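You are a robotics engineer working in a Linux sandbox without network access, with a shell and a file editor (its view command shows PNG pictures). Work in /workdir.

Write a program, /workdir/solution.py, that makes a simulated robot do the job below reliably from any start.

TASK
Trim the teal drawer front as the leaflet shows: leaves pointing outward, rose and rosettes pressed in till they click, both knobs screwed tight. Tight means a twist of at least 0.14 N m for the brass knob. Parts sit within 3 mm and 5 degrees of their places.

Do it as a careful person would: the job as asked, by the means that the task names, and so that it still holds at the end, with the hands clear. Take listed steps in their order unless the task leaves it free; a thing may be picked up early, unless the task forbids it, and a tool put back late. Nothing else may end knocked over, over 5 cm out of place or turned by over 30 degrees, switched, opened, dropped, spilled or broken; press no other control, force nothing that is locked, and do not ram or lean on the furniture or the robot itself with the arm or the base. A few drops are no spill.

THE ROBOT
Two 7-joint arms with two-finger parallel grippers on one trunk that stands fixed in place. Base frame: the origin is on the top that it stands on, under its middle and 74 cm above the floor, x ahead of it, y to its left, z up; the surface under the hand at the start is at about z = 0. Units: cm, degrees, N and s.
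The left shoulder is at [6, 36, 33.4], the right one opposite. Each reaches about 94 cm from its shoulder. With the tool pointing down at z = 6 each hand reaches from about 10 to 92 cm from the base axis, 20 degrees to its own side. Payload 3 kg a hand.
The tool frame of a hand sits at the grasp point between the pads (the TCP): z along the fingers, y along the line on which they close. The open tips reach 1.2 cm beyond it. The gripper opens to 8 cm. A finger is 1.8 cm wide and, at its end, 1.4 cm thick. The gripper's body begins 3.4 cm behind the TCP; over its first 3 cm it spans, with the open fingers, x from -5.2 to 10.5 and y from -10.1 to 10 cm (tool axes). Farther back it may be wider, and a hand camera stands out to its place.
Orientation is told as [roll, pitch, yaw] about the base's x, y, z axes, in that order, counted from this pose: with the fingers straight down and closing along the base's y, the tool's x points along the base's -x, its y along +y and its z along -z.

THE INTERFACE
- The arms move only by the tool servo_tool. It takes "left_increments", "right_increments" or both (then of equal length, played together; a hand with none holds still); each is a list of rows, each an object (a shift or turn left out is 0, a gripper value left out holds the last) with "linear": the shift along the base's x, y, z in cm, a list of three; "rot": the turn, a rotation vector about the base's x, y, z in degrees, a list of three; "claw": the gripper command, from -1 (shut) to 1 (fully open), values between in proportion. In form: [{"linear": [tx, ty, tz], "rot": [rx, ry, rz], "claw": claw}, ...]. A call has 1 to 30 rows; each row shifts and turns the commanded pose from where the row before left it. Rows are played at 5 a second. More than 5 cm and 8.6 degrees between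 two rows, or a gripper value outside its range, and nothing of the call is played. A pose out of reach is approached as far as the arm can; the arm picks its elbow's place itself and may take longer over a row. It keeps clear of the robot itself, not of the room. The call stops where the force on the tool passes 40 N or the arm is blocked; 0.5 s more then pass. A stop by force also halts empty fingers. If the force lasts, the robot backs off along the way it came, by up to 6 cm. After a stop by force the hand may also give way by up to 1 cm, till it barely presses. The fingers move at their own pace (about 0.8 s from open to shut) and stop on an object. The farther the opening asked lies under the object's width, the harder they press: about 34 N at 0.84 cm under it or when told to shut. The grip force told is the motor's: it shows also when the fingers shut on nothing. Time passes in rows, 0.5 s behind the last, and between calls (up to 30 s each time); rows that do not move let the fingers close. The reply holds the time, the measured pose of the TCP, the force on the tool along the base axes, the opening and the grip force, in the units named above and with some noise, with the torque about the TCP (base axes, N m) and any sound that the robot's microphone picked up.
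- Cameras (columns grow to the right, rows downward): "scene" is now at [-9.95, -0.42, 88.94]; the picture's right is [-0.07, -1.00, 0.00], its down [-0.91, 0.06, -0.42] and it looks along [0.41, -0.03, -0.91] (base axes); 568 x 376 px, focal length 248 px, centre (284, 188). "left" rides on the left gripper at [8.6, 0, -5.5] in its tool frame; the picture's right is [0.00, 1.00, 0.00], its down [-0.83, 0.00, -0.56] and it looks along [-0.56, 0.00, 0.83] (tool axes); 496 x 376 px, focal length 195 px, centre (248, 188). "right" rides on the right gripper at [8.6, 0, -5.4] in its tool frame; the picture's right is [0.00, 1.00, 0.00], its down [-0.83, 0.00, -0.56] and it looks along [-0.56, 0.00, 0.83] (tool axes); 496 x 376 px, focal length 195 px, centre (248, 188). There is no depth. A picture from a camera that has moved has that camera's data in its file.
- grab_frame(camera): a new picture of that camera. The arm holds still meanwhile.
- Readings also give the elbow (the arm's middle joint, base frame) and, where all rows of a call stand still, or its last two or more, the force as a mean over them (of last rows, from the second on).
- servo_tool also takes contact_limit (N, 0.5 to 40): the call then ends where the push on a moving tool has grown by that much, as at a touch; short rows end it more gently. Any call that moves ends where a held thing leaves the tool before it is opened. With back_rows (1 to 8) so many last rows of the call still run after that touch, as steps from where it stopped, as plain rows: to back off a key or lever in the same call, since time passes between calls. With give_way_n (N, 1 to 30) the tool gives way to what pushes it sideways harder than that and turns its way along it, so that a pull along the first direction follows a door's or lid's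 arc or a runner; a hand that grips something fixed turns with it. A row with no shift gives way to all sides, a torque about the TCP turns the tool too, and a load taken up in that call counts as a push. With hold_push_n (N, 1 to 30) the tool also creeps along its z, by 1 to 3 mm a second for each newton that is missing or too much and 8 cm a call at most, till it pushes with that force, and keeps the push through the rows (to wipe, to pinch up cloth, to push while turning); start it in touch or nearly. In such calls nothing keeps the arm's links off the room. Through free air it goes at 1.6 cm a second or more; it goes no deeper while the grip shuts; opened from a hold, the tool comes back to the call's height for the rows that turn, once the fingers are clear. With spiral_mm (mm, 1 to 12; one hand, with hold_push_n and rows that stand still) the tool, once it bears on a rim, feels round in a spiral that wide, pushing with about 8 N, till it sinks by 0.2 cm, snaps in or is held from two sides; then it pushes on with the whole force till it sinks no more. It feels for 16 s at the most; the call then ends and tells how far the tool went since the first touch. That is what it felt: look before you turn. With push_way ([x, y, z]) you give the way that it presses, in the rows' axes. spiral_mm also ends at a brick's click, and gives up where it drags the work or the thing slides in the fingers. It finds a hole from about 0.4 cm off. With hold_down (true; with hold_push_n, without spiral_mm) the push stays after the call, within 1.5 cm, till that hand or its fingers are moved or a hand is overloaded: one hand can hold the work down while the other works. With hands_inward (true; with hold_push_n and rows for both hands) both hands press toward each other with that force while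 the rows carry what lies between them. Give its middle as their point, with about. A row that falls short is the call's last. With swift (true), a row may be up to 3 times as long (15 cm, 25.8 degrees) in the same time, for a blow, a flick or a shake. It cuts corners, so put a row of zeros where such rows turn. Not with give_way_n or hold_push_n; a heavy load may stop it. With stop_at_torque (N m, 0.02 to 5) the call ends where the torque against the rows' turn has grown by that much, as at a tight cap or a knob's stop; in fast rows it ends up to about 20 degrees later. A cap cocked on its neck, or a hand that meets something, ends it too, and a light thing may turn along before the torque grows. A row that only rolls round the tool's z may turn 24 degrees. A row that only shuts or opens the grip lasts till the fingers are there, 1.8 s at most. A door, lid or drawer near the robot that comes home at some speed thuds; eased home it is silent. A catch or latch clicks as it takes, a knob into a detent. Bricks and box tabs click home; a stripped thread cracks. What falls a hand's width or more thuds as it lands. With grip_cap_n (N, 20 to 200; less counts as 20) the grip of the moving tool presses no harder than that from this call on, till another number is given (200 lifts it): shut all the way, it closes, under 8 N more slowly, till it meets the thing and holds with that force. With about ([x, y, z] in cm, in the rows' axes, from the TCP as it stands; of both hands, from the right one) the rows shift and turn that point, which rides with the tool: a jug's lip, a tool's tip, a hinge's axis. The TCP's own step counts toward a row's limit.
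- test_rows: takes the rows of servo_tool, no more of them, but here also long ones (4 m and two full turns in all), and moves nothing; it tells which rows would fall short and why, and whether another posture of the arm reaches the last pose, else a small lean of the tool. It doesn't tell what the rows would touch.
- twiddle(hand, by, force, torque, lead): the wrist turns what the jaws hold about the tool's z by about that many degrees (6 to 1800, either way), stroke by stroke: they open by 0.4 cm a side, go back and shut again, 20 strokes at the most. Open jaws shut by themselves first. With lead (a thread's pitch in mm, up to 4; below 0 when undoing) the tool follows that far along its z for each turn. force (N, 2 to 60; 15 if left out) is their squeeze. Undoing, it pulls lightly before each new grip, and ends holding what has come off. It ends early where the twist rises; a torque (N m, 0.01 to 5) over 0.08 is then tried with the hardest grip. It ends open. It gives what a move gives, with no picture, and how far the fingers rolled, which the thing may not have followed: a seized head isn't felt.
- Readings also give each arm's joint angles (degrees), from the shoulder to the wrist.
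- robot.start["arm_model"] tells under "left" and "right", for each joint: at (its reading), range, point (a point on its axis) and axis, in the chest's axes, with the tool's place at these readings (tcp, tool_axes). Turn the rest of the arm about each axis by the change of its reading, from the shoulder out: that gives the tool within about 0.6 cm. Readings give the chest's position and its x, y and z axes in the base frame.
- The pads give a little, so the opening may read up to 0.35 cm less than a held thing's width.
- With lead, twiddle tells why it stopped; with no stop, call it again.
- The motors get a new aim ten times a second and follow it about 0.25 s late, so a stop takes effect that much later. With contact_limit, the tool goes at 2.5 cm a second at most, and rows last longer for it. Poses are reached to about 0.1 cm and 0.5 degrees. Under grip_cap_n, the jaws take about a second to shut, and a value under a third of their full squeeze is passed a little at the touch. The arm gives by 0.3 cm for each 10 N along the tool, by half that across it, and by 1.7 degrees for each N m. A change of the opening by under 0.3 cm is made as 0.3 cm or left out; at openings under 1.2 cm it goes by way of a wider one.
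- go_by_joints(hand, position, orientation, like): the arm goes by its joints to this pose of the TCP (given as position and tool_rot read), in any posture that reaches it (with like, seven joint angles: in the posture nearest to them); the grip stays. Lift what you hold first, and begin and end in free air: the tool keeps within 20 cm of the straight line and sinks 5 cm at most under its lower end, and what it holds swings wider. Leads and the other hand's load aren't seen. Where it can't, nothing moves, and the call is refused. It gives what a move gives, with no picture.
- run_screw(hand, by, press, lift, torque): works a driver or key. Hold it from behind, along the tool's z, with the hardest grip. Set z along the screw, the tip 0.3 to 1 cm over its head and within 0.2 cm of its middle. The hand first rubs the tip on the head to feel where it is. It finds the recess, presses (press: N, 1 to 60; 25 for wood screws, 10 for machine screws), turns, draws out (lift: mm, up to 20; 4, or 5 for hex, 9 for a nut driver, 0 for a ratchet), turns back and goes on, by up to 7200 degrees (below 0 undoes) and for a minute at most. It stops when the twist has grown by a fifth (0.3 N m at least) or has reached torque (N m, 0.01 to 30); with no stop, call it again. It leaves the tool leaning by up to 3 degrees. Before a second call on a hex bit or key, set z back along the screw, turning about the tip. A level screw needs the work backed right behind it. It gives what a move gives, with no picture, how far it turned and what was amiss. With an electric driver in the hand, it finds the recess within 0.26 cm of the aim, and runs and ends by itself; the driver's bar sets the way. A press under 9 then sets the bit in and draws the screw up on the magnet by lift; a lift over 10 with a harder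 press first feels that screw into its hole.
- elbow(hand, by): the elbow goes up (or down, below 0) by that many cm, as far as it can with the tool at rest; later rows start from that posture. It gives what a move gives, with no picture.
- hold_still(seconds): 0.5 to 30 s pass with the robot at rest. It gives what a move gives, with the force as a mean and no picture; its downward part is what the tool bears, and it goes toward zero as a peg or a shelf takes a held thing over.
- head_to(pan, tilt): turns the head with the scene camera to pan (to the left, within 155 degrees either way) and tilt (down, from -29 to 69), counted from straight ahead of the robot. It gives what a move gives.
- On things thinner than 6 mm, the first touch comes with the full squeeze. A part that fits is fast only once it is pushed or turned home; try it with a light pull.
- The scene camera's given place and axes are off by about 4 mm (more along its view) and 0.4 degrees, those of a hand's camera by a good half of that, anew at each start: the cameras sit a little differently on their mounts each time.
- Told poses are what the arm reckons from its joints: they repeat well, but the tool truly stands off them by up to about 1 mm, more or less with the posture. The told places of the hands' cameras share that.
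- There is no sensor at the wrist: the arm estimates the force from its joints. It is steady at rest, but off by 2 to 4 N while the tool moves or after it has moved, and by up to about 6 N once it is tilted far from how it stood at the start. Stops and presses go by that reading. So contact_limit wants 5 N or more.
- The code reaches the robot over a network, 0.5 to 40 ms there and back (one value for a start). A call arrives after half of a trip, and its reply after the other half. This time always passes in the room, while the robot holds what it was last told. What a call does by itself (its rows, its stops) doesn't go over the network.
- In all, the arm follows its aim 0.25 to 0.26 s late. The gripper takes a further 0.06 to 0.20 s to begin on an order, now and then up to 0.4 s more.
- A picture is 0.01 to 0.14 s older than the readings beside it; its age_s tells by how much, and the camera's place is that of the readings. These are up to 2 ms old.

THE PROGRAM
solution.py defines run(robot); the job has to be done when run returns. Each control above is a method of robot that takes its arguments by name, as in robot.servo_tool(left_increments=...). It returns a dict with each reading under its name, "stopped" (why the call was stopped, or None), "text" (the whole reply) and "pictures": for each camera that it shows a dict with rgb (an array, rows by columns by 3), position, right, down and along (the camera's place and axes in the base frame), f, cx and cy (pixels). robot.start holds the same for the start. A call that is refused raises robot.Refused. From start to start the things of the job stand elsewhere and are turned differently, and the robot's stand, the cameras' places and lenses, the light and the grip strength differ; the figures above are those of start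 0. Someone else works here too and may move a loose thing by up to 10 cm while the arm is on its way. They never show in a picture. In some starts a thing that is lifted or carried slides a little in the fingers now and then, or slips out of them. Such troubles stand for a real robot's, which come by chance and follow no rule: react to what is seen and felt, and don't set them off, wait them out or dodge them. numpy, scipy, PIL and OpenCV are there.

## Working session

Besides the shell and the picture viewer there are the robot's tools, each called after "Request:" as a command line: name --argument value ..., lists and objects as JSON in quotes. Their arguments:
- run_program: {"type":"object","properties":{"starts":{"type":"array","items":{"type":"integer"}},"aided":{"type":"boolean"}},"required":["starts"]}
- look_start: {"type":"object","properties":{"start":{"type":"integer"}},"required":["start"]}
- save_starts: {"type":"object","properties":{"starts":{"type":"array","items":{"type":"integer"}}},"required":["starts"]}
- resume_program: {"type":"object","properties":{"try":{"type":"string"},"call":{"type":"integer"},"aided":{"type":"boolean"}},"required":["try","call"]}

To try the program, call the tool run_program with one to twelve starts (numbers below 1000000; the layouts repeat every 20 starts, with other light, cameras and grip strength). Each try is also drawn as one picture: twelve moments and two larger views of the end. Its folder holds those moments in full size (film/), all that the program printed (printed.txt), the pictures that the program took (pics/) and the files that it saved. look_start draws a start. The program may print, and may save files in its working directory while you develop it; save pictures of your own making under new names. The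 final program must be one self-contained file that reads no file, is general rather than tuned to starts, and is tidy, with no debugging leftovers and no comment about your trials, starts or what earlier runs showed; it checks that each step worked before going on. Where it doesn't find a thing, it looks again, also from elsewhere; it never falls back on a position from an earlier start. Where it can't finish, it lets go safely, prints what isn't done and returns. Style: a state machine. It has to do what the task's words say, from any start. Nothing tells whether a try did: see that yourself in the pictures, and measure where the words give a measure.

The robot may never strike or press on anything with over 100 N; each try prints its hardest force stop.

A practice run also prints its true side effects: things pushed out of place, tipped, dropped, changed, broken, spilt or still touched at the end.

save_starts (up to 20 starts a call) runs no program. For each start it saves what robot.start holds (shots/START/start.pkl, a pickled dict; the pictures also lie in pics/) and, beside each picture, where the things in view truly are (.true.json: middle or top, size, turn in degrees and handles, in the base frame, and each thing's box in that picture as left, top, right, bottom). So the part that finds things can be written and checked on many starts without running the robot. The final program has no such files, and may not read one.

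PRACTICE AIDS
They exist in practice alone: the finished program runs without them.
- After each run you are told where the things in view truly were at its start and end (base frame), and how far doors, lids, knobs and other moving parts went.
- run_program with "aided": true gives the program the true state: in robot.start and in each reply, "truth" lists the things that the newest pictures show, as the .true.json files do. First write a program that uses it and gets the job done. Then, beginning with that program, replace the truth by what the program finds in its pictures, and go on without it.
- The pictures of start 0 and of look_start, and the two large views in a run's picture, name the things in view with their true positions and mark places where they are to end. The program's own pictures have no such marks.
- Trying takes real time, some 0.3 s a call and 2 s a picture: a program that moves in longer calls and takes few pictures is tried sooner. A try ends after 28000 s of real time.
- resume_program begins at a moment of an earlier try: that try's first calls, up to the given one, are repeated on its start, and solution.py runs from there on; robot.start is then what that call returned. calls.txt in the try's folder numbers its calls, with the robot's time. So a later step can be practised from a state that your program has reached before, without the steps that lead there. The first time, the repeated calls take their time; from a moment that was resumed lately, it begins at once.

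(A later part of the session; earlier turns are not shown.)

```bash
cd /workdir && ls runs | tail -20 && wc -l src/*.py && cat src/e_job.py
```

```text
023_start23
023_start24
023_start25
024_start21
024_start22
024_start23
024_start24
024_start25
025_start40
025_start41
025_start42
025_start43
025_start44
025_start45
025_start46
025_start47
025_start48
025_start49
025_start51
025_start53
  178 src/a2_parts.py
  101 src/a_head.py
  123 src/b_kin.py
  104 src/c2_parts.py
  162 src/c3_lying.py
  152 src/c_vision.py
  236 src/d2_plan.py
  217 src/d_arm.py
  492 src/e_job.py
 1765 total
# ---------------------------------------------------------------- the job

KNOB_TORQUE = 0.2
TROUBLES_PER_STEP = 12
PATIENCE = 14
UPRIGHT_LEANS = (0, 8, -8, 15, -15, 25, -25)
LYING_LEANS = (0, 10, -10, 20, -20, 28, -30, -37, -44)
ENOUGH_SUPPORT = {KNOB: 0.38, LONG: 0.68, SHORT: 0.68, LEAF: 0.85, ROSE: 0.85, ROSETTE: 0.85}
CLEARINGS = ((16.5, 7, -1.8), (16.5, -7, -1.8))
HIDING_PLACES = ((-13, 0, -2), (-11, 22, -1), (-11, -22, -1), (2, 36, 0), (2, -36, 0), (17, 20, -1), (17, -20, -1))


class Job:
    """The state machine. Each state is a method that returns the next state, or None at the end."""

    def __init__(self, robot):
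        self.link = Link(robot)
        self.bench = Bench()
        self.arms = [Arm(self.link, side, self.bench) for side in HANDS]
        self.planner = Planner(self.arms, self.bench)
        self.todo = [Part(kind, Pose.upright((x, y, 0), yaw)) for kind, x, y, yaw in LEAFLET]
        self.left_out, self.homes, self.reference, self.suspects = [], [], [], []
        self.plan = self.clue = None
        self.troubles = self.snaps_before = 0
        self.patience = PATIENCE
        self.lift_out = self.reviewed = False

    def run(self):
        state = self.locate
        while state and self.troubles < 2 * TROUBLES_PER_STEP:
            try:
                state = state()
            except (Trouble, self.link.robot.Refused) as trouble:
                print(f'{state.__name__}: {trouble}')
                self.troubles += 1
                state = self.recover
        for part in self.left_out + self.todo:
            print(f'Not done: the {part.kind.name} at {floats(part.pose.p[:2])} cm from the middle of the front.')

    # ---- helpers

    def other(self, arm):
        return self.arms[arm is self.arms[0]]

    def mind(self, arm):
        """Makes this the working arm, with the other one as an obstacle where it now stands."""
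        self.arm, other = arm, self.other(arm)
        arm.chain.obstacles = [MAST] + other.chain.limbs(other.posture)

    def park(self, arm):
        self.mind(arm)
        arm.park()

    def travel(self, arm, hover, work=None):
        self.park(self.other(arm))
        self.mind(arm)
        arm.travel(hover, work or hover.raised(-1))

    def plan_alone(self):
        """Lets each arm count on the other one being parked."""
        for arm in self.arms:
            arm.chain.obstacles = [MAST] + self.other(arm).chain.limbs(self.other(arm).rest_posture)

    def track(self, view):
        """Keeps the seat of the part in work in step with the front, which has some play."""
        before = self.bench.front
        self.bench.front = track_front(view, before, self.plan.berth.p) or before
        self.plan.berth = self.bench.front @ before.inverse() @ self.plan.berth

    def overview(self):
        """The whole bench, as the head and the two parked hands see it."""
        for arm in self.arms:
            self.park(arm)
            arm.jaws(8)
        return [View(self.link.picture('scene'))] + [arm.look() for arm in self.arms]

    def look_round(self, spot):
        """Close views of a spot from all the sides that the arm best placed for it can reach."""
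        self.plan_alone()
        tours = []
        for arm in self.arms:
            stops = []
            for yaw in (-135, -45, 45, 135):
                tools = (arm.facing(spot, tool_frame(yaw + off, lean), 13)
                         for lean, off in product((22, 8, -10), (0, 25, -25)))
                tools = (max(tool, self.bench.above(tool, arm.load).raised(1), key=lambda pose: pose.p[2]) for tool in tools)
                stops += islice((tool for tool in tools if self.bench.gap(tool(HAND_CORNERS)).min() > 2
                                 and self.planner.station(arm, tool, tool.raised(-1))[0] < 4), 1)
            tours.append((sum(2 + tool.R[2, 0] for tool in stops), arm, stops))
        _, arm, stops = max(tours, key=lambda tour: tour[0])
        views = []
        for tool in stops:
            with suppress(Trouble):
                self.travel(arm, tool)
                views.append(arm.look())
        return views

    # ---- getting ready

    def locate(self):
        """Finds the front in the head camera's picture, with the arms out of the way."""
        self.plan_alone()
        for arm in self.arms:
            arm.move(arm.rest, 3)
        for pan, tilt in ((0, 65), (0, 55), (20, 65), (-20, 65)):
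            self.link.call('head_to', pan=pan, tilt=tilt)
            front = find_front(View(self.link.picture('scene')))
            if front:
                self.bench.front, self.bench.loose = front, []
                self.planner.known.clear()
                return self.calibrate
        raise Trouble('the drawer front is not in view')

    def calibrate(self):
        """Learns how each hand camera sits, from the front's holes and a touch on its face."""
        for arm in self.arms:
            pictures = []
            for place, yaw in (((4, 0, 14), 0), ((0, -2 * arm.sign, 11), -90 * arm.sign), ((-3, 0, 12), 180)):
                self.travel(arm, self.bench.front @ Pose(np.array(place, float), tool_frame(yaw)))
                pictures.append(arm.look().picture)
            _, self.bench.front = calibrate(pictures, self.bench.front)
            face = self.bench.front @ Pose(np.array([3, 0, FINGERTIP]), tool_frame(180))
            arm.jaws(2)
            arm.move(face.raised(1.2), 1.5)
            if not arm.touch(face.raised(-1.2)):
                raise Trouble('the fingers did not meet the front')
            level = arm.pose.p[2] - FINGERTIP
            arm.move(face.raised(7))
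            arm.mount, self.bench.front = calibrate(pictures, self.bench.front, level)
            arm.jaws(8)
            self.survey(arm)
        return self.memorise

    def survey(self, arm):
        """Notes the parts that stand in the tray on this arm's side."""
        front = self.bench.front
        for x, y, z in ((6, 31, 15), (8, 28, 13), (5, 34, 17)):
            self.travel(arm, front @ Pose(np.array([x, y * arm.sign, z], float), tool_frame(0, -25)))
            for part in find_parts(arm.look(), front((2, 31 * arm.sign, -TRAY_DEPTH))):
                if all(other.distance(part.pose.p)[0] > 0.3 for other in self.bench.loose):
                    self.bench.loose.append(Part(part.kind, Pose(part.pose.p, front.R)) if part.kind.round else part)
            stocked = [part for part in self.bench.loose if (front.inverse()(part.pose.p)[1] > 0) == (arm.sign > 0)]
            if len(stocked) >= sum(part.kind.round == stocked[0].kind.round for part in self.todo if stocked) > 0:
                return

    def memorise(self):
        """Keeps the parts' places in the trays, and an overview against which a stray part will stand out."""
        self.homes = list(self.bench.loose)
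        views = self.overview()
        for view in views:
            view.bias = cast_tints(view, self.homes)
        for arm, view in zip(self.arms, views[1:]):
            arm.bias = view.bias
        self.reference = views
        return self.choose

    # ---- one part

    def choose(self):
        """Plans the leaflet's next step."""
        self.plan = None
        if not self.reference:
            return self.locate if self.troubles < TROUBLES_PER_STEP else self.finish
        if not self.todo:
            return self.finish if self.reviewed else self.review
        if self.troubles >= TROUBLES_PER_STEP:
            self.left_out.append(self.todo.pop(0))
            self.troubles, self.patience = 0, PATIENCE
            return self.choose
        kind = self.todo[0].kind
        parts = [part for part in self.bench.loose if part.kind is kind]
        if len(parts) < sum(part.kind is kind for part in self.todo):
            return self.search
        self.plan_alone()
        least = np.inf
        for detour, options, traits in self.ways(parts):
            cost, plan = cheapest(options, min(25, least - detour)) if detour < least else (np.inf, None)
            if plan:
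                least, self.plan = detour + cost, replace(plan, **traits)
        note('COST', round(least, 1))
        if self.plan:
            return self.approach
        self.troubles += TROUBLES_PER_STEP - 1
        raise Trouble(f'no hand can take the {kind.name} to its place')

    def ways(self, parts):
        """(cost of the detour, options, their traits) for the ways to get on with the step. A stray part comes first."""
        kind, seat = self.todo[0].kind, self.bench.front @ self.todo[0].pose
        strays = [part for part in parts if part not in self.homes]
        turns = (0, 180) if kind in (LONG, SHORT) else range(0, 360, 60) if strays and kind.round else (0,)
        seats = [seat @ Pose.upright((0, 0, 0), turn) for turn in turns]
        arms = [arm for arm in self.arms if kind is not KNOB or arm.sign * self.todo[0].pose.p[1] < 0]
        leans = (0,) if kind is KNOB else UPRIGHT_LEANS
        vacant = [home for home in self.homes if home.kind is kind and home not in parts][-2:]
        vacant = [home.pose @ Pose.upright((0, 0, 0), turn) for home in vacant for turn in turns]
        for stray in strays:
            for berth in islice(filter(stray.sits_in, seats), not self.lift_out):
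                stray.pose = berth
                yield 0, self.planner.direct([stray], [berth], arms, leans), dict(to_seat=True, in_place=True)
                return
            if stray.upright and kind is not KNOB:
                yield 0, self.planner.direct([stray], seats, arms, leans), dict(to_seat=True)
            yield 4, self.planner.direct([stray], vacant, self.arms, LYING_LEANS), {}
            yield 6, self.planner.relayed(stray, vacant, LYING_LEANS), {}
            yield self.patience, self.planner.direct([stray], self.clearings(stray), self.arms, LYING_LEANS), dict(to_open=True)
            yield self.patience + 1, self.planner.shoved(stray), dict(to_open=True)
        stock = [part for part in parts if part in self.homes]
        yield 30 * len(strays), self.planner.direct(stock, seats, arms, leans), dict(to_seat=True)
        yield 30 * len(strays) + 10, self.planner.direct(stock, seats, self.arms, leans), dict(to_seat=True)

    def clearings(self, part):
        """Poses in which a part can lie as it does now, but on the open board."""
        for spot, turn in product(self.bench.front(CLEARINGS), range(0, 360, 60)):
            pose = Pose(spot, spin(turn) @ part.pose.R)
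            pose = pose.raised(spot[2] - pose(part.kind.corners)[:, 2].min())
            if self.bench.room(part, pose)[0] > -0.05:
                yield pose

    def approach(self):
        """Goes above the part, and makes sure of its place."""
        plan, hold, kind = self.plan, self.plan.hold, self.plan.part.kind
        self.clue, self.snaps_before = plan.part.centre, self.link.snaps
        hold.arm.jaws(hold.width + JAW_ROOM)
        self.travel(hold.arm, hold.hover(kind, plan.start), plan.start @ hold.grip)
        if plan.part in self.homes:
            view = hold.arm.look()
            freedoms = (0, 1) if kind.round else (0, 1, 5) if kind is LEAF else (1, 5)
            pose, share = fit_outline(view, kind, plan.start, contrast(view, kind, False), freedoms, 0.6)
            note('HOVER', (pose.p - plan.start.p).round(2), round(pose.yaw, 1), round(share, 2))
            if share < 0.35:
                raise Trouble(f'the {kind.name} is not where it was')
            plan.start = pose
        if hold.width == SHUT:
            return self.shove
        return self.inspect if plan.in_place and kind is not KNOB else self.grasp

    def shove(self):
        """Pushes or drags a part that the fingers cannot get round into the open."""
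        plan, arm = self.plan, self.arm
        tool = plan.start @ plan.hold.grip
        arm.settle(tool.raised(2.5))
        if arm.touch(tool.raised(-0.5 * plan.on_top), 0.15):
            arm.move(arm.pose.raised(-0.22 if plan.on_top else 0.15))
        arm.touch(arm.pose.shifted(plan.berth.p - plan.start.p), 0.4, 14)
        return self.recover

    def grasp(self):
        plan, hold, kind, arm = self.plan, self.plan.hold, self.plan.part.kind, self.arm
        tool = plan.start @ hold.grip
        arm.settle(tool.raised(plan.start(kind.corners)[:, 2].max() - tool.p[2] + FINGERTIP + 0.8))
        if arm.touch(tool, 0.4, 10) and arm.pose.p[2] > tool.p[2] + 0.35:
            raise Trouble(f'the fingers met something above the {kind.name}')
        if not arm.near(tool, 0.12, 0.7):
            arm.touch(arm.pose.toward(tool, 0.5), 0.4, 10)
        if arm.read('contact_force')[2] > 6:
            arm.move(arm.pose.raised(0.15))
        self.close_on(hold, plan.start)
        return self.fasten if plan.in_place else self.lift

    def close_on(self, hold, pose):
        """Shuts the jaws on the part, and notes how it then sits between them."""
        gap = hold.arm.jaws(0)
        if not -0.6 < gap - hold.width < 0.35:
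            raise Trouble(f'the fingers missed the {self.plan.part.kind.name}')
        off = (hold.arm.pose.p - (pose @ hold.grip).p) @ hold.arm.pose.R * [1, 0, 1]
        hold.grip = hold.grip.shifted(hold.grip.R @ off)
        hold.arm.load, hold.arm.gripped = hold.load(self.plan.part.kind), gap

    def lift(self):
        """Draws the part up. The holes that it leaves in the tray tell exactly where its pins are."""
        plan, hold, kind, arm = self.plan, self.plan.hold, self.plan.part.kind, self.arm
        if arm.touch(arm.pose.raised(1.2), 0.3, 15):
            raise Trouble(f'the {kind.name} does not come up')
        hover = hold.hover(kind, plan.start)
        arm.move(hover)
        if plan.to_open:
            plan.start = plan.berth
            return self.recover
        if plan.part not in self.homes:
            return self.hand_over if plan.second else self.carry
        if kind in (LONG, SHORT):
            arm.move(hover.shifted(2.2 * hover.R[:, 1]))
        holes = find_holes(arm.look(), plan.start.p, kind.length / 2 + 1.5, False)
        offsets = (holes[:, None] - plan.start(kind.pin_roots)).reshape(-1, 3)
        offsets = offsets[np.linalg.norm(offsets, axis=1) < 0.75]
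        note('HOLES', offsets.round(2).tolist())
        if len(offsets):
            along = hold.grip.R[:, 0] * [1, 1, 0]
            hold.grip = hold.grip.shifted(-unit(along) * (offsets.mean(0) @ plan.start.R @ unit(along)))
            plan.part.pose = plan.start = plan.start.shifted(offsets.mean(0))
        return self.carry

    def hand_over(self):
        """Passes a part that was picked up askew to the other hand, which takes it the right way up."""
        plan, giver, taker = self.plan, self.plan.hold.arm, self.plan.second.arm
        given, taken = plan.meeting @ plan.hold.grip, plan.meeting @ plan.second.grip
        self.travel(giver, given, given.backed(7))
        giver.settle(given)
        taker.jaws(plan.second.width + JAW_ROOM + 0.4)
        self.mind(taker)
        taker.travel(taken.backed(12), taken)
        taker.settle(taken.backed(3.5), 2)
        if taker.touch(taken, 0.4, 10) and not taker.near(taken, 0.4, 3):
            raise Trouble('the hands met before the part was between the fingers')
        self.close_on(plan.second, plan.meeting)
        giver.jaws(plan.hold.width + JAW_ROOM + 0.4)
        plan.start, plan.hold, plan.second = plan.berth, plan.second, None
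        giver.move(given.backed(3), 0.5)
        giver.move(given.backed(12), 2)
        return self.carry

    def carry(self):
        """Brings the part above its berth, and looks at the holes there."""
        plan, hold, kind = self.plan, self.plan.hold, self.plan.part.kind
        hover = hold.hover(kind, plan.berth)
        aside = 2.2 * hover.R[:, 1] * (plan.to_seat and kind in (LONG, SHORT))
        self.travel(hold.arm, hover.shifted(aside), plan.berth @ hold.grip)
        if plan.to_seat:
            self.track(hold.arm.look())
            hold.arm.move(hold.hover(kind, plan.berth))
        return self.insert

    def insert(self):
        """Lowers the pins into their holes, and feels for the holes where they bear beside them."""
        plan, kind, arm = self.plan, self.plan.part.kind, self.arm
        goal = plan.berth @ plan.hold.grip
        lowest = {'screw': 0.62, 'click': 0.13, 'set': 0}[kind.fixing] * plan.to_seat
        self.snaps_before = self.link.snaps
        for spiral in (4, 7):
            arm.settle(goal.raised(kind.pin_length + 0.55))
            arm.touch(goal.raised(-0.3))
            landed = arm.pose.p[2] - goal.p[2]
            note('INSERT', (arm.pose.p - goal.p).round(2))
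            if landed > lowest + 0.12:
                arm.spiral(spiral)
                note('SPIRAL', (arm.pose.p - goal.p).round(2))
            height = arm.pose.p[2] - goal.p[2]
            if height < max(lowest + 0.12, kind.pin_length - 0.2, landed - 0.2):
                return self.fasten if plan.to_seat else self.release
        if plan.to_seat and kind.fixing != 'set':
            return self.fasten
        raise Trouble(f'the pins of the {kind.name} do not find their holes')

    def fasten(self):
        """Presses a rose or rosette in till it clicks, and screws a knob tight."""
        kind, arm = self.plan.part.kind, self.arm
        if kind.fixing == 'click' and self.link.snaps == self.snaps_before:
            arm.press(24)
        if kind.fixing != 'screw':
            return self.release
        arm.load = arm.load[:0]
        for _ in range(5):
            reply = self.link.call('twiddle', hand=arm.side, by=1800, lead=1.0, torque=KNOB_TORQUE)
            if 'torque asked' in reply['text']:
                return self.release
            if 'blocked' in reply['text'] or 'hold nothing' in reply['text']:
                break
        raise Trouble('the knob does not come tight')

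    def release(self):
        self.arm.withdraw(self.plan.hold.width + 1.0)
        return self.inspect

    def inspect(self):
        """Looks whether the part stands in its berth, and feels whether it is all the way down."""
        plan, kind, arm = self.plan, self.plan.part.kind, self.arm
        view = arm.look()
        if plan.to_seat:
            self.track(view)
        pose, share = fit_standing(view, kind, plan.berth, contrast(view, kind, plan.to_seat))
        off = plan.berth.inverse() @ pose
        note('CHECK', off.p.round(2), round(off.yaw, 1), round(share, 2), truth(kind, pose.p))
        if share < 0.3 or abs(off.yaw) > 5 or np.linalg.norm(off.p * [kind.round, 1, 0]) > 0.5:
            raise Trouble(f'the {kind.name} does not stand in its place')
        proud = self.feel(plan.berth(kind.height * UP), kind.fixing == 'click' and plan.to_seat)
        note('FEEL', round(proud, 2))
        if abs(proud) > 0.25:
            raise Trouble(f'the top of the {kind.name} is {proud:.1f} cm off')
        self.bench.loose.remove(plan.part)
        if plan.to_seat:
            self.bench.seated.append(self.todo.pop(0))
            self.troubles, self.patience = 0, PATIENCE
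        else:
            self.stock(Part(kind, plan.berth))
        return self.choose

    def feel(self, top, to_click):
        """Pushes the shut fingertips down on a point, and tells how far above it they bear."""
        arm = self.arm
        turn = arm.pose.R
        tool = Pose(top - turn @ [0.9 * np.clip(-7 * turn[2, 0], -1, 1), 0, FINGERTIP], turn)
        arm.jaws(0)
        arm.move(tool.raised(1.1), 1.5)
        arm.touch(tool.raised(-0.6))
        if arm.pose.p[2] > tool.p[2] + 0.15 or to_click and self.link.snaps == self.snaps_before:
            arm.press(30 if to_click else 15)
        proud = arm.pose.p[2] - tool.p[2]
        arm.move(self.bench.above(tool, arm.load).raised(1), 1.5)
        return proud

    def stock(self, part):
        """Notes a part that stands in a tray's holes."""
        self.homes = [home for home in self.homes if np.linalg.norm(home.pose.p - part.pose.p) > 1] + [part]
        self.bench.loose.append(part)

    # ---- when something went wrong

    def recover(self):
        """Gets the hands clear, putting a held part back first. The part that was in work then counts as lost."""
        plan, self.plan = self.plan, None
        if plan:
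            self.planner.failures.append((self.arm, self.arm.aim))
            self.bench.loose.remove(plan.part)
            self.clue = np.r_[plan.hold.arm.pose.p[:2], self.bench.level(plan.hold.arm.pose.p) + 1]
            self.lift_out = plan.in_place
            self.patience += 5 if plan.to_open else -2
            self.troubles += plan.to_open
        for arm in sorted(self.arms, key=lambda arm: len(arm.load)):
            self.mind(arm)
            if len(arm.load):
                if plan and self.bench.gap(arm.pose(arm.load)).min() > 2:
                    self.travel(arm, plan.hold.hover(plan.part.kind, plan.start), plan.start @ plan.hold.grip)
                arm.touch(arm.pose.raised(-arm.pose.p[2]), 0.4, 8)
                self.clue = arm.pose.p
            if not arm.near(arm.rest, 3, 10):
                gap = arm.read('finger_gap')
                arm.withdraw(gap + 1.2 * (gap > 0.2 and arm.read('finger_force') > 5))
        return self.choose

    def search(self):
        """Looks over the whole bench for a missing part, and lists the places where it may be."""
        kind, front = self.todo[0].kind, self.bench.front
        views = self.overview()
        views[0].bias = self.reference[0].bias
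        sights = [Evidence(view, kind, self.bench).discount(earlier) for view, earlier in zip(views, self.reference)]
        fits = fit_stray(sights, kind, self.bench, front.p, 65, ROUGH_SEARCH)
        note('FOUND', [(round(support, 2), part.centre.round(1).tolist()) for support, part in fits[:3]])
        self.suspects = []
        for spot in [part.centre for support, part in fits[:12] if support > 0.15] + [self.clue, *front(HIDING_PLACES)]:
            if spot is not None and all(np.linalg.norm(spot - other) > 6 for other in self.suspects):
                self.suspects.append(spot)
        return self.examine

    def examine(self):
        """Looks closely round the next of these places, to learn how the part lies."""
        kind, front = self.todo[0].kind, self.bench.front
        if not self.suspects:
            self.troubles += 3
            raise Trouble(f'a {kind.name} is nowhere to be seen')
        spot = self.suspects.pop(0)
        for radius in (10, 5):
            sights = [Evidence(view, kind, self.bench) for view in self.look_round(spot)]
            fits = fit_stray(sights, kind, self.bench, spot, radius, EXACT_SEARCH) if len(sights) > 1 else []
            note('EXAMINED', len(sights), [(round(support, 2), part.pose(np.array([-.25 * (kind is LEAF), 0, (kind.height - kind.pin_length) / 2])).round(2).tolist(), round(np.degrees(np.arccos(part.pose.R[2, 2])))) for support, part in fits], truth(kind, fits[0][1].centre) if fits else '')
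            if not fits or fits[0][0] < ENOUGH_SUPPORT[kind] * (0.7 if radius > 5 else 1):
                return self.examine
            support, part = fits[0]
            if support > ENOUGH_SUPPORT[kind] and np.linalg.norm(part.centre - spot) < 3.5:
                break
            spot = part.centre
        in_tray = Pose.upright((*part.pose.p[:2], front.p[2] - TRAY_DEPTH), part.pose.yaw)
        if part.sits_in(in_tray) and abs(self.bench.level(in_tray.p) - in_tray.p[2]) < 0.03:
            self.stock(Part(kind, in_tray))
        else:
            self.bench.loose.append(part)
        return self.choose

    # ---- the end

    def review(self):
        """Looks over the trimmed front; a part that has left its place goes back on the list."""
        self.reviewed, front, arm = True, self.bench.front, self.arm
        arm.jaws(8)
        self.travel(arm, arm.facing(front.p, tool_frame(0, -22), 22))
        view = arm.look()
        for seated in list(self.bench.seated):
            pose, share = fit_standing(view, seated.kind, front @ seated.pose, contrast(view, seated.kind, True))
            note('REVIEW', seated.kind.name, round(share, 2), (pose.p - front(seated.pose.p)).round(2))
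            if share < 0.2:
                self.bench.seated.remove(seated)
                self.todo.append(seated)
                self.clue = pose.p
        return self.choose

    def finish(self):
        for arm in self.arms:
            self.park(arm)


def run(robot):
    Job(robot).run()
```

```bash
cd /workdir && cat dev/dbg.py && for s in 41 46; do echo == $s; grep -n -i "twiddle" runs/025_start$s/log.txt | cut -c1-600; done
```

```text
# ---- development hooks
import pickle, time
_call = Link.call
np.set_printoptions(legacy='1.25', suppress=True)
LOG = open('log.txt', 'w')
def note(*a):
    print(*a, file=LOG, flush=True)
TAG = ['start']; COUNT = [0, 0]; TRUTH = [None]
def _logged(self, control, **k):
    try:
        r = _call(self, control, **k)
    except self.robot.Refused as e:
        note('   REFUSED', control, e, np.round(k.get('position', 0), 1), np.round(k.get('like', 0))); raise
    COUNT[1] += 1
    if control == 'grab_frame':
        COUNT[0] += 1; name = 'p%03d_%s' % (COUNT[0], TAG[0]); TRUTH[0] = r.get('truth')
        pickle.dump(dict(r, last={a: b for a, b in self.reading.items() if a != 'pictures'}), open(name + '.pkl', 'wb')); note(COUNT[1], '  picture', name)
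    else:
        h = k.get('hand') or ('left' if 'left_increments' in k else 'right')
        extra = ' | '.join(l for l in r['text'].split('\n') if not l.startswith(('left', 'right', 'chest', 'head', 'clock')))
        extra = __import__('re').sub(r'stops so far: \d+, the hardest at \d+ N( \| )?', '', extra).replace("the force on the tool changed by as much as was asked; the commanded pose now lies on the row's line, as far along as the tool got", 'TOUCH')
        note(COUNT[1], '%6.1f' % r['clock'], control[:5], h[0], *r[h + '_position'], '|', *r[h + '_tool_rot'], 'F', *r[h + '_contact_force'], 'g', r[h + '_finger_gap'], r[h + '_finger_force'],
             [round(a) for a in r[h + '_joint angles']] if control == 'go_by_joints' else '', {a: b for a, b in k.items() if a not in ('hand', 'position', 'orientation', 'like') and 'increments' not in a} or '', extra)
    return r
Link.call = _logged
DATA = []
def truth(kind, near):
    T = [t for t in TRUTH[0] or [] if kind.name.split()[0] in t['name'] and (kind.name != 'rose' or 'rosette' not in t['name'])]
    if not T: return ''
    t = min(T, key=lambda t: np.linalg.norm(np.array(t['centre']) - near))
    return 'TRUTH', t['centre'], t['yaw'], t['tilt'], t['foot_top_z']
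_run = run
def run(robot):
    try: _run(robot)
    finally: pickle.dump(DATA, open('data.pkl', 'wb'))
def _traced(name):
    f = getattr(Job, name)
    def g(self):
        if name == 'approach':
            p = self.plan; TAG[0] = p.part.kind.name.split()[0] + str(len(self.bench.seated))
            note('PLAN', TAG[0], p.hold.arm.side, p.start.p.round(2), p.hold.grip.p.round(2), 'yaw', round(wrap((p.start @ p.hold.grip).yaw + 180)), 'lean', round(np.degrees(np.arcsin(-(p.start @ p.hold.grip).R[2, 0]))), 'w', p.hold.width, 'second', p.second and (p.second.width, p.second.grip.p.round(2)), 'seat' if p.to_seat else 'tray', 'inplace' * p.in_place, 'berth', p.berth.p.round(1), 'cpu', round(time.process_time()))
        try: return f(self)
        except Exception as e:
            note('TROUBLE', name, TAG[0], repr(e)); raise
    g.__name__ = name
    setattr(Job, name, g)
for _n in ('locate', 'calibrate', 'memorise', 'choose', 'approach', 'shove', 'grasp', 'lift', 'hand_over', 'carry', 'insert', 'fasten', 'release', 'inspect', 'recover', 'search', 'examine', 'review', 'finish'):
    if hasattr(Job, _n): _traced(_n)
== 41
== 46
```

```bash
cd /workdir && cat src/a_head.py src/d_arm.py
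```

```text
"""Trims the teal drawer front with a rose, two leaves, four rosettes, four mouldings and two knobs.

Lengths are in cm, angles in degrees, forces in N; places are in the robot's base frame unless noted.
"""

import heapq
from contextlib import suppress
from copy import copy
from dataclasses import dataclass, replace
from itertools import islice, product

import cv2
import numpy as np
from scipy.optimize import least_squares
from scipy.spatial import ConvexHull, KDTree
from scipy.spatial.transform import Rotation as Rot

HANDS = ('left', 'right')
UP = np.array([0.0, 0.0, 1.0])
TOOL_DOWN = np.diag([-1.0, 1.0, -1.0])
FINGERTIP = 1.2
HAND_CORNERS = np.array([(0, 0, FINGERTIP), (10.6, 1.2, -5.2), (10.6, -1.2, -5.2), (10.6, 0, -8), (-5.3, 0, -4.4),
                         *product((1.9, -1.9), (10.1, -10.1), (-3.4, -11.5)), (0, -8, -18)])
MAST = (np.zeros(3), np.array([-8.0, 0, 90]), 5)

FRONT_SIZE = np.array([17.4, 36.0])
FRONT_HEIGHT = 3.3
TRAY_DEPTH = 0.6
CARRY_HEIGHT = 4.3
HOLES = np.array([(0, 0)] + [(x, s * y) for s in (1, -1) for x, y in (
    (0, 4.3), (0, 6.9), (1.8, 10), (-1.8, 10), (6, 5.8), (-6, 5.8), (6, 10), (-6, 10), (0, 15.2))])


class Trouble(Exception):
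    """A step did not work out."""


def spin(yaw):
    return Rot.from_euler('z', yaw, degrees=True).as_matrix()


def turned(rotation_vector):
    return Rot.from_rotvec(rotation_vector, degrees=True).as_matrix()


def tool_frame(yaw, lean=0.0, roll=0.0):
    """Fingers down and turned by yaw; a positive lean tips the hand toward its camera's side."""
    return Rot.from_euler('ZXY', [yaw, roll, -lean], degrees=True).as_matrix() @ TOOL_DOWN


def unit(vector):
    return vector / np.linalg.norm(vector, axis=-1, keepdims=True)


def wrap(angle, period=360.0):
    return (angle + period / 2) % period - period / 2


def floats(values):
    return [float(v) for v in values]


@dataclass
class Pose:
    """A place and a turn."""
    p: np.ndarray
    R: np.ndarray

    @staticmethod
    def upright(p, yaw):
        return Pose(np.array(p, float), spin(yaw))

    @property
    def yaw(self):
        return float(np.degrees(np.arctan2(self.R[1, 0], self.R[0, 0])))

    def __call__(self, points):
        return self.p + np.asarray(points, float) @ self.R.T

    def __matmul__(self, other):
        return Pose(self(other.p), self.R @ other.R)

    def inverse(self):
        return Pose(-self.p @ self.R, self.R.T)

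    def shifted(self, by):
        return Pose(self.p + by, self.R)

    def raised(self, by):
        return self.shifted(by * UP)

    def turn_to(self, other):
        return Rot.from_matrix(other.R @ self.R.T).as_rotvec(degrees=True)

    def toward(self, other, share):
        return Pose(self.p + share * (other.p - self.p), turned(share * self.turn_to(other)) @ self.R)

    def backed(self, by):
        return self.shifted(-by * self.R[:, 2])


# ---------------------------------------------------------------- moving

WORST_STRAIN = 12


class Link:
    """The robot, with its newest readings."""

    def __init__(self, robot):
        self.robot = robot
        self.reading = robot.start
        self.snaps = 0

    def call(self, control, **arguments):
        reply = getattr(self.robot, control)(**arguments)
        if 'left_position' in reply:
            self.reading = reply
        self.snaps += 'snap' in reply['text'].partition('heard')[2].split('\n')[0]
        return reply

    def picture(self, camera):
        return self.call('grab_frame', camera=camera)['pictures'][camera]


class Arm:
    """One arm with its gripper and hand camera."""

    LIFTS = ((0, 0), (0, -8), (-8, -8), (-16, 0), (0, -16), (-8, -16), (-20, -10), (-8, -28))

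    def __init__(self, link, side, bench):
        self.link, self.side, self.bench = link, side, bench
        self.sign = 1 if side == 'left' else -1
        start = link.robot.start
        self.chain = Chain(start['arm_model'][side], np.array(start['chest position']), bench)
        self.camera = self.pose.inverse() @ camera_pose(start['pictures'][side])
        self.rest = Pose(np.array([34.0, 42 * self.sign, 52]), TOOL_DOWN)
        self.rest_posture = self.chain.stations(self.rest, self.rest)[0][1]
        self.mount, self.bias = np.zeros(6), np.zeros(3)
        self.load, self.gripped = np.empty((0, 3)), 0.0
        self.aim = self.rest

    def read(self, name):
        return np.array(self.link.reading[f'{self.side}_{name}'], float)

    @property
    def pose(self):
        turn = Rot.from_euler('xyz', self.read('tool_rot'), degrees=True)
        return Pose(self.read('position'), turn.as_matrix() @ TOOL_DOWN)

    @property
    def posture(self):
        return self.read('joint angles')

    def near(self, goal, distance, angle):
        return np.linalg.norm(goal.p - self.pose.p) < distance and np.linalg.norm(self.pose.turn_to(goal)) < angle

    def look(self):
        return View(self.link.picture(self.side), self.mount, self.bias)

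    def facing(self, spot, turn, distance):
        """The tool pose with this turn whose camera has a spot, that far away, in the clear part of its picture."""
        return Pose(spot - turn @ self.camera(distance * unit(np.array([0, -0.3, 1]))), turn)

    def order(self, control, may_stop=False, **arguments):
        """Makes a call that moves the arm, and returns its reply."""
        reply = self.link.call(control, **arguments)
        if len(self.load) and (self.read('finger_gap') < self.gripped - 0.6 or 'left the tool' in (reply['stopped'] or '')):
            self.load = self.load[:0]
            raise Trouble(f'the part slipped out of the {self.side} hand')
        if reply['stopped'] and not may_stop:
            raise Trouble(f"the {self.side} arm was stopped: {reply['stopped']}")
        return reply

    def servo(self, rows, **options):
        for first in range(0, len(rows), 30):
            reply = self.order('servo_tool', **{f'{self.side}_increments': rows[first:first + 30]}, **options)
            if reply['stopped']:
                break
        return reply

    def move(self, goal, stride=1.0, share=1.0, **options):
        """Straight toward goal, by stride cm a row."""
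        shift, turn = share * (goal.p - self.pose.p), share * self.pose.turn_to(goal)
        count = int(max(np.linalg.norm(shift) / stride, np.linalg.norm(turn) / 6)) + 1
        return self.servo([{'linear': floats(shift / count), 'rot': floats(turn / count)}] * count, **options)

    def settle(self, goal, stride=1.0):
        """Straight to goal through free air, and then corrected for what the arm leaves over."""
        self.move(goal, stride)
        for _ in range(2):
            if not self.near(goal, 0.07, 0.45):
                self.move(goal, share=0.5)
        if not self.near(goal, 0.4, 2):
            raise Trouble(f'the {self.side} arm falls short of {np.round(goal.p)}')

    def touch(self, goal, stride=0.1, force=6):
        """Slowly toward goal; tells whether something stopped the tool."""
        return bool(self.move(goal, stride, contact_limit=force, may_stop=True)['stopped'])

    def press(self, force):
        """Pushes down on what the tool touches, till that pushes back with this force."""
        self.touch(self.pose.raised(-2), 0.1, force)

    def spiral(self, millimetres):
        """Feels round for a hole under the held part's pin."""
        self.servo([{}] * 3, hold_push_n=10, push_way=[0, 0, -1], spiral_mm=millimetres, may_stop=True)

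    def jaws(self, opening):
        """Sets the gripper's opening, and returns the one that it reaches."""
        if opening:
            self.load = self.load[:0]
        self.servo([{'claw': float(np.clip(opening / 4 - 1, -1, 1))}], may_stop=True)
        return float(self.read('finger_gap'))

    def withdraw(self, opening):
        """Lets go, and backs out till the hand is above the parts."""
        out = UP if self.pose.R[2, 2] < -0.6 else -self.pose.R[:, 2]
        for wider in (0, 0.8, 2):
            self.jaws(opening + wider)
            if not self.touch(self.pose.shifted(2 * out), 0.5, 15):
                break
        else:
            raise Trouble(f'the {self.side} hand does not come free')
        self.move(self.pose.shifted(out * max(3, self.bench.above(self.pose, self.load).p[2] - self.pose.p[2])))

    def hazard(self, way):
        """By how much a joint path comes nearer than its ends to the things on the bench or to the robot itself."""
        path = np.vstack([np.linspace(a, b, int(np.abs(b - a).max() / 8) + 2) for a, b in zip(way, way[1:])])
        corners = np.array([self.chain.forward(q)[0](np.vstack([HAND_CORNERS, self.load])) for q in path])
        margins = (corners[..., 2].min(1) - self.bench.ceiling,
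                   self.bench.gap(corners).min(1) - 3,
                   np.array([self.chain.clearance(q) for q in path]) - 2)
        return sum(max(0, min(0, m[0], m[-1]) - 0.3 - m.min()) for m in margins)

    def routes(self, stations):
        """Joint paths to the given postures, straight or arched upward, the best first."""
        here, found = self.posture, []
        for strain, there in stations:
            for rank, (shoulder, elbow) in enumerate(self.LIFTS):
                lift, lead = np.array([0, shoulder, 0, elbow, 0, 0, 0]), 0.15 * (there - here)
                way = [here, here + lift + lead, there + lift - lead, there] if rank else [here, there]
                cost = strain + 5 * self.hazard(way) + np.abs(there - here).max() / 200 + 0.1 * rank
                found.append((cost, way))
        return [way for _, way in sorted(found, key=lambda route: route[0])]

    def bent(self, way):
        """The joint path with its inner postures varied till it is free of hazard, and what hazard is left."""
        least, rng = self.hazard(way), np.random.default_rng(0)
        inner = way[1:-1] or list(np.linspace(way[0], way[-1], 4)[1:-1])
        for _ in range(300):
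            if least == 0:
                break
            steps = rng.normal(0, 9, (len(inner), 7)) * (rng.random(7) < 0.4)
            trial = list(np.clip(inner + steps, self.chain.low + 3, self.chain.high - 3))
            hazard = self.hazard([way[0], *trial, way[-1]])
            if hazard < least - 0.01 or hazard == 0:
                least, inner, way = hazard, trial, [way[0], *trial, way[-1]]
        return way, least

    def hop(self, there, goal=None):
        """By the joints to a posture, in halves where the tool would swing wide or the move is refused."""
        here = self.posture
        halfway, span = (here + there) / 2, np.abs(there - here).max()
        goal = goal or self.chain.forward(there)[0]
        if np.linalg.norm(self.chain.forward(halfway)[0].p - (self.pose.p + goal.p) / 2) < 8:
            angles = Rot.from_matrix(goal.R @ TOOL_DOWN).as_euler('xyz', degrees=True)
            try:
                self.order('go_by_joints', hand=self.side, position=floats(goal.p), orientation=floats(angles),
                           like=floats(there))
                return True
            except self.link.robot.Refused:
                if span < 8:
                    return False
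        return self.hop(halfway) and np.abs(self.posture - halfway).max() < 0.45 * span and self.hop(there, goal)

    def porch(self, pose):
        """The pose moved away from the other arm's column, near which joint moves are refused."""
        outward = (pose.p - self.chain.shoulder * [1, -1, 1]) * [1, 1, 0]
        return pose.shifted(unit(outward) * max(0, 29 - np.linalg.norm(outward)))

    def glide(self, hover, work, strain):
        """Straight to hover, if that way is free and ends in a posture not much worse than the best one."""
        path = self.chain.follow(self.posture, hover)
        onward = path and self.chain.follow(path[-1], work)
        if not onward or self.hazard(path) or self.chain.effort(path + onward) > strain + 3:
            return False
        self.move(hover, 2.5, may_stop=True)
        return self.near(hover, 0.5, 3) and bool(self.chain.follow(self.posture, work))

    def travel(self, hover, work):
        """Through free air above the things to hover, in a posture that leads straight on to work."""
        self.aim = work
        stations = [station for station in self.chain.stations(hover, work) if station[0] < WORST_STRAIN]
        if not stations:
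            raise Trouble(f'the {self.side} arm does not reach {np.round(work.p)}')
        if len(self.load) and self.glide(hover, work, stations[0][0]):
            return
        if not self.near(self.porch(self.pose), 1, 1):
            self.move(self.porch(self.pose), 2.5)
        ways_in = [(strain, self.chain.follow(q, self.porch(hover))) for strain, q in stations]
        goal = self.porch(hover) if all(path for _, path in ways_in) else hover
        stations = stations if goal is hover else [(strain, path[-1]) for strain, path in ways_in]
        for choice in range(3):
            way, hazard = self.bent(self.routes(stations)[choice])
            if hazard < 2 and all(self.hop(q) for q in way[1:-1]) and self.hop(way[-1], goal):
                if not self.near(hover, 0.5, 3):
                    self.move(hover, 2.5)
                return
            if self.glide(hover, work, stations[0][0]):
                return
        raise Trouble(f'the {self.side} arm finds no way to {np.round(hover.p)}')

    def park(self):
        if not self.near(self.rest, 3, 10):
            self.travel(self.rest, self.rest)
```

```bash
cd /workdir && for s in 41 46 48; do echo == $s; grep -n -E "twidd|TROUBLE|PLAN (knob|brass)" runs/025_start$s/log.txt | cut -c1-520; done
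```

```text
== 41
447:PLAN knob11 left [ 35.52 -31.59   2.77] [0.  0.  2.6] yaw 0 lean 0 w 3.0 second None seat  berth [ 26.1 -22.6   3.4] cpu 87
469:376  681.7 twidd l 25.98 -22.64 6.19 | 0.6 0.4 59.0 F -0.2 0.6 0.6 g 4.51 0.0  {'by': 1800, 'lead': 1.0, 'torque': 0.2} fingers rolled: 1200.0 | strokes: 7
470:377  746.2 twidd l 25.92 -22.58 6.01 | 0.0 0.2 68.9 F -1.0 -1.9 -0.2 g 4.49 0.1  {'by': 1800, 'lead': 1.0, 'torque': 0.2} fingers rolled: 890.0 | strokes: 6
471:378  772.5 twidd l 25.94 -22.63 6.07 | 0.1 -0.1 171.7 F -0.9 -0.3 -1.0 g 4.47 0.0  {'by': 1800, 'lead': 1.0, 'torque': 0.2} fingers rolled: 136.0 | strokes: 3 | stopped: the twist at the wrist rose to the torque asked for
483:PLAN knob12 right [ 35.61 -38.58   2.77] [0.  0.  2.6] yaw 90 lean 0 w 3.0 second None seat  berth [26.1  7.7  3.4] cpu 90
513:412  842.0 twidd r 26.09 7.74 6.92 | -0.2 0.0 109.6 F 0.5 2.3 0.1 g 0.09 0.1  {'by': 1800, 'lead': 1.0, 'torque': 0.2} fingers rolled: 160.0 | strokes: 2 | stopped: the grip shut on nothing
514:413  844.0 twidd r 26.09 7.74 6.92 | -0.2 0.0 109.6 F 0.4 2.2 0.1 g 0.09 0.1  {'by': 1800, 'lead': 1.0, 'torque': 0.2} fingers rolled: 0.0 | strokes: 0 | stopped: the jaws are shut, and hold nothing
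515:TROUBLE fasten knob12 Trouble('the knob does not come tight')
539:PLAN knob12 right [28.74 10.72  4.41] [ 1.04 -0.    1.79] yaw 126 lean 10 w 3.0 second (3.0, array([0. , 0. , 2.6])) tray  berth [ 35.6 -31.5   2.8] cpu 120
581:PLAN knob12 right [ 35.59 -31.48   2.77] [0.  0.  2.6] yaw 0 lean 0 w 3.0 second None seat  berth [26.1  7.8  3.4] cpu 121
609:494 1068.1 twidd r 26.1 7.77 6.31 | 0.5 0.1 -71.5 F -0.8 1.4 0.0 g 4.47 0.0  {'by': 1800, 'lead': 1.0, 'torque': 0.2} fingers rolled: 970.0 | strokes: 6
610:495 1130.8 twidd r 26.23 7.74 6.18 | -0.4 0.0 -72.0 F -0.9 1.0 0.0 g 4.47 0.1  {'by': 1800, 'lead': 1.0, 'torque': 0.2} fingers rolled: 900.0 | strokes: 6
611:496 1166.7 twidd r 26.16 7.73 6.12 | 0.0 -0.2 62.6 F 0.6 2.0 -0.7 g 4.49 0.0  {'by': 1800, 'lead': 1.0, 'torque': 0.2} fingers rolled: 261.0 | strokes: 4 | stopped: the twist at the wrist rose to the torque asked for
== 46
401:PLAN knob11 left [ 40.48 -31.55   2.74] [0.  0.  2.6] yaw -120 lean 0 w 3.0 second None seat  berth [ 30.9 -22.7   3.3] cpu 48
425:340  566.8 twidd l 31.02 -22.53 6.8 | -0.1 0.0 -110.6 F -0.9 0.9 1.4 g 0.06 0.1  {'by': 1800, 'lead': 1.0, 'torque': 0.2} fingers rolled: 170.0 | strokes: 2 | stopped: the grip shut on nothing
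426:341  568.8 twidd l 31.02 -22.53 6.8 | -0.1 0.0 -110.6 F -0.9 0.9 1.3 g 0.06 0.0  {'by': 1800, 'lead': 1.0, 'torque': 0.2} fingers rolled: 0.0 | strokes: 0 | stopped: the jaws are shut, and hold nothing
427:TROUBLE fasten knob11 Trouble('the knob does not come tight')
458:PLAN knob11 left [ 27.18 -28.52   5.1 ] [0.53 0.   1.33] yaw -105 lean 0 w 3.0 second (3.0, array([0. , 0. , 2.6])) tray  berth [ 40.6 -31.4   2.7] cpu 70
502:PLAN knob11 left [ 40.65 -31.38   2.74] [0.  0.  2.6] yaw -90 lean 0 w 3.0 second None seat  berth [ 31.  -22.5   3.3] cpu 71
525:427  790.3 twidd l 30.93 -22.6 6.15 | -0.5 -0.1 69.7 F -1.3 -0.1 0.2 g 4.45 0.1  {'by': 1800, 'lead': 1.0, 'torque': 0.2} fingers rolled: 1100.0 | strokes: 7
526:428  854.1 twidd l 30.92 -22.59 5.83 | 0.3 0.4 68.8 F -1.8 0.3 0.5 g 4.45 0.0  {'by': 1800, 'lead': 1.0, 'torque': 0.2} fingers rolled: 900.0 | strokes: 6
527:429  878.9 twidd l 30.87 -22.61 5.8 | 0.3 0.1 153.6 F -1.4 0.7 0.4 g 4.45 0.1  {'by': 1800, 'lead': 1.0, 'torque': 0.2} fingers rolled: 135.0 | strokes: 3 | stopped: the twist at the wrist rose to the torque asked for
539:PLAN knob12 right [ 40.47 -38.56   2.74] [0.  0.  2.6] yaw 60 lean 0 w 3.0 second None seat  berth [30.9  7.9  3.3] cpu 72
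561:456  981.2 twidd r 31.11 7.62 6.35 | 0.2 0.4 -80.2 F 1.5 0.6 0.5 g 4.45 0.1  {'by': 1800, 'lead': 1.0, 'torque': 0.2} fingers rolled: 1040.0 | strokes: 7
562:457 1044.9 twidd r 31.11 7.69 6.17 | 0.5 0.1 -80.8 F 2.1 -0.3 3.1 g 4.45 0.0  {'by': 1800, 'lead': 1.0, 'torque': 0.2} fingers rolled: 900.0 | strokes: 6
563:458 1080.2 twidd r 31.14 7.57 6.15 | -1.1 -0.1 120.0 F 0.7 0.0 2.1 g 4.48 0.0  {'by': 1800, 'lead': 1.0, 'torque': 0.2} fingers rolled: 209.0 | strokes: 4 | stopped: the twist at the wrist rose to the torque asked for
== 48
55:TROUBLE lift rose0 Trouble('the part slipped out of the left hand')
104:TROUBLE lift rose0 Trouble('the part slipped out of the left hand')
523:PLAN knob11 left [ 35.52 -33.45   2.73] [0.  0.  2.6] yaw 0 lean 0 w 3.0 second None seat  berth [ 26.1 -17.8   3.3] cpu 90
546:TROUBLE insert knob11 Trouble('the left arm falls short of [ 26. -18.   7.]')
575:PLAN knob11 left [ 20.8  -19.91   6.65] [0.01 0.   1.85] yaw 106 lean 0 w 3.0 second (3.0, array([0. , 0. , 2.6])) tray  berth [ 35.4 -33.6   2.7] cpu 105
630:PLAN knob11 left [ 35.46 -26.49   2.73] [0.  0.  2.6] yaw -180 lean 0 w 3.0 second None seat  berth [ 26.1 -17.8   3.3] cpu 106
656:541  957.0 twidd l 25.97 -17.67 6.14 | -0.6 -0.2 59.6 F 0.5 -0.4 0.4 g 4.47 0.1  {'by': 1800, 'lead': 1.0, 'torque': 0.2} fingers rolled: 1020.0 | strokes: 7
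657:542 1017.8 twidd l 25.95 -17.65 5.93 | -0.2 0.2 59.5 F 0.7 -0.7 0.1 g 4.48 0.0  {'by': 1800, 'lead': 1.0, 'torque': 0.2} fingers rolled: 900.0 | strokes: 6
658:543 1051.8 twidd l 25.97 -17.61 5.84 | 0.2 -0.3 -118.8 F 0.8 0.1 0.4 g 4.46 0.1  {'by': 1800, 'lead': 1.0, 'torque': 0.2} fingers rolled: 235.0 | strokes: 4 | stopped: the twist at the wrist rose to the torque asked for
670:PLAN knob12 right [ 35.39 -33.56   2.73] [0.  0.  2.6] yaw 90 lean 0 w 3.0 second None seat  berth [25.8 12.6  3.3] cpu 108
711:584 1176.1 twidd r 26.03 12.61 7.1 | 0.7 0.3 -41.7 F 1.7 -0.1 2.9 g 4.39 0.1  {'by': 1800, 'lead': 1.0, 'torque': 0.2} fingers rolled: 1210.0 | strokes: 7
712:585 1237.9 twidd r 26.07 12.56 6.95 | 0.4 0.8 -72.4 F 1.2 0.4 1.0 g 4.37 0.0  {'by': 1800, 'lead': 1.0, 'torque': 0.2} fingers rolled: 930.0 | strokes: 6
713:586 1259.0 twidd r 26.06 12.61 6.98 | -0.1 -0.9 94.6 F 0.7 0.2 1.4 g 4.27 0.0  {'by': 1800, 'lead': 1.0, 'torque': 0.2} fingers rolled: 2.0 | strokes: 2 | stopped: the twist at the wrist rose to the torque asked for
```

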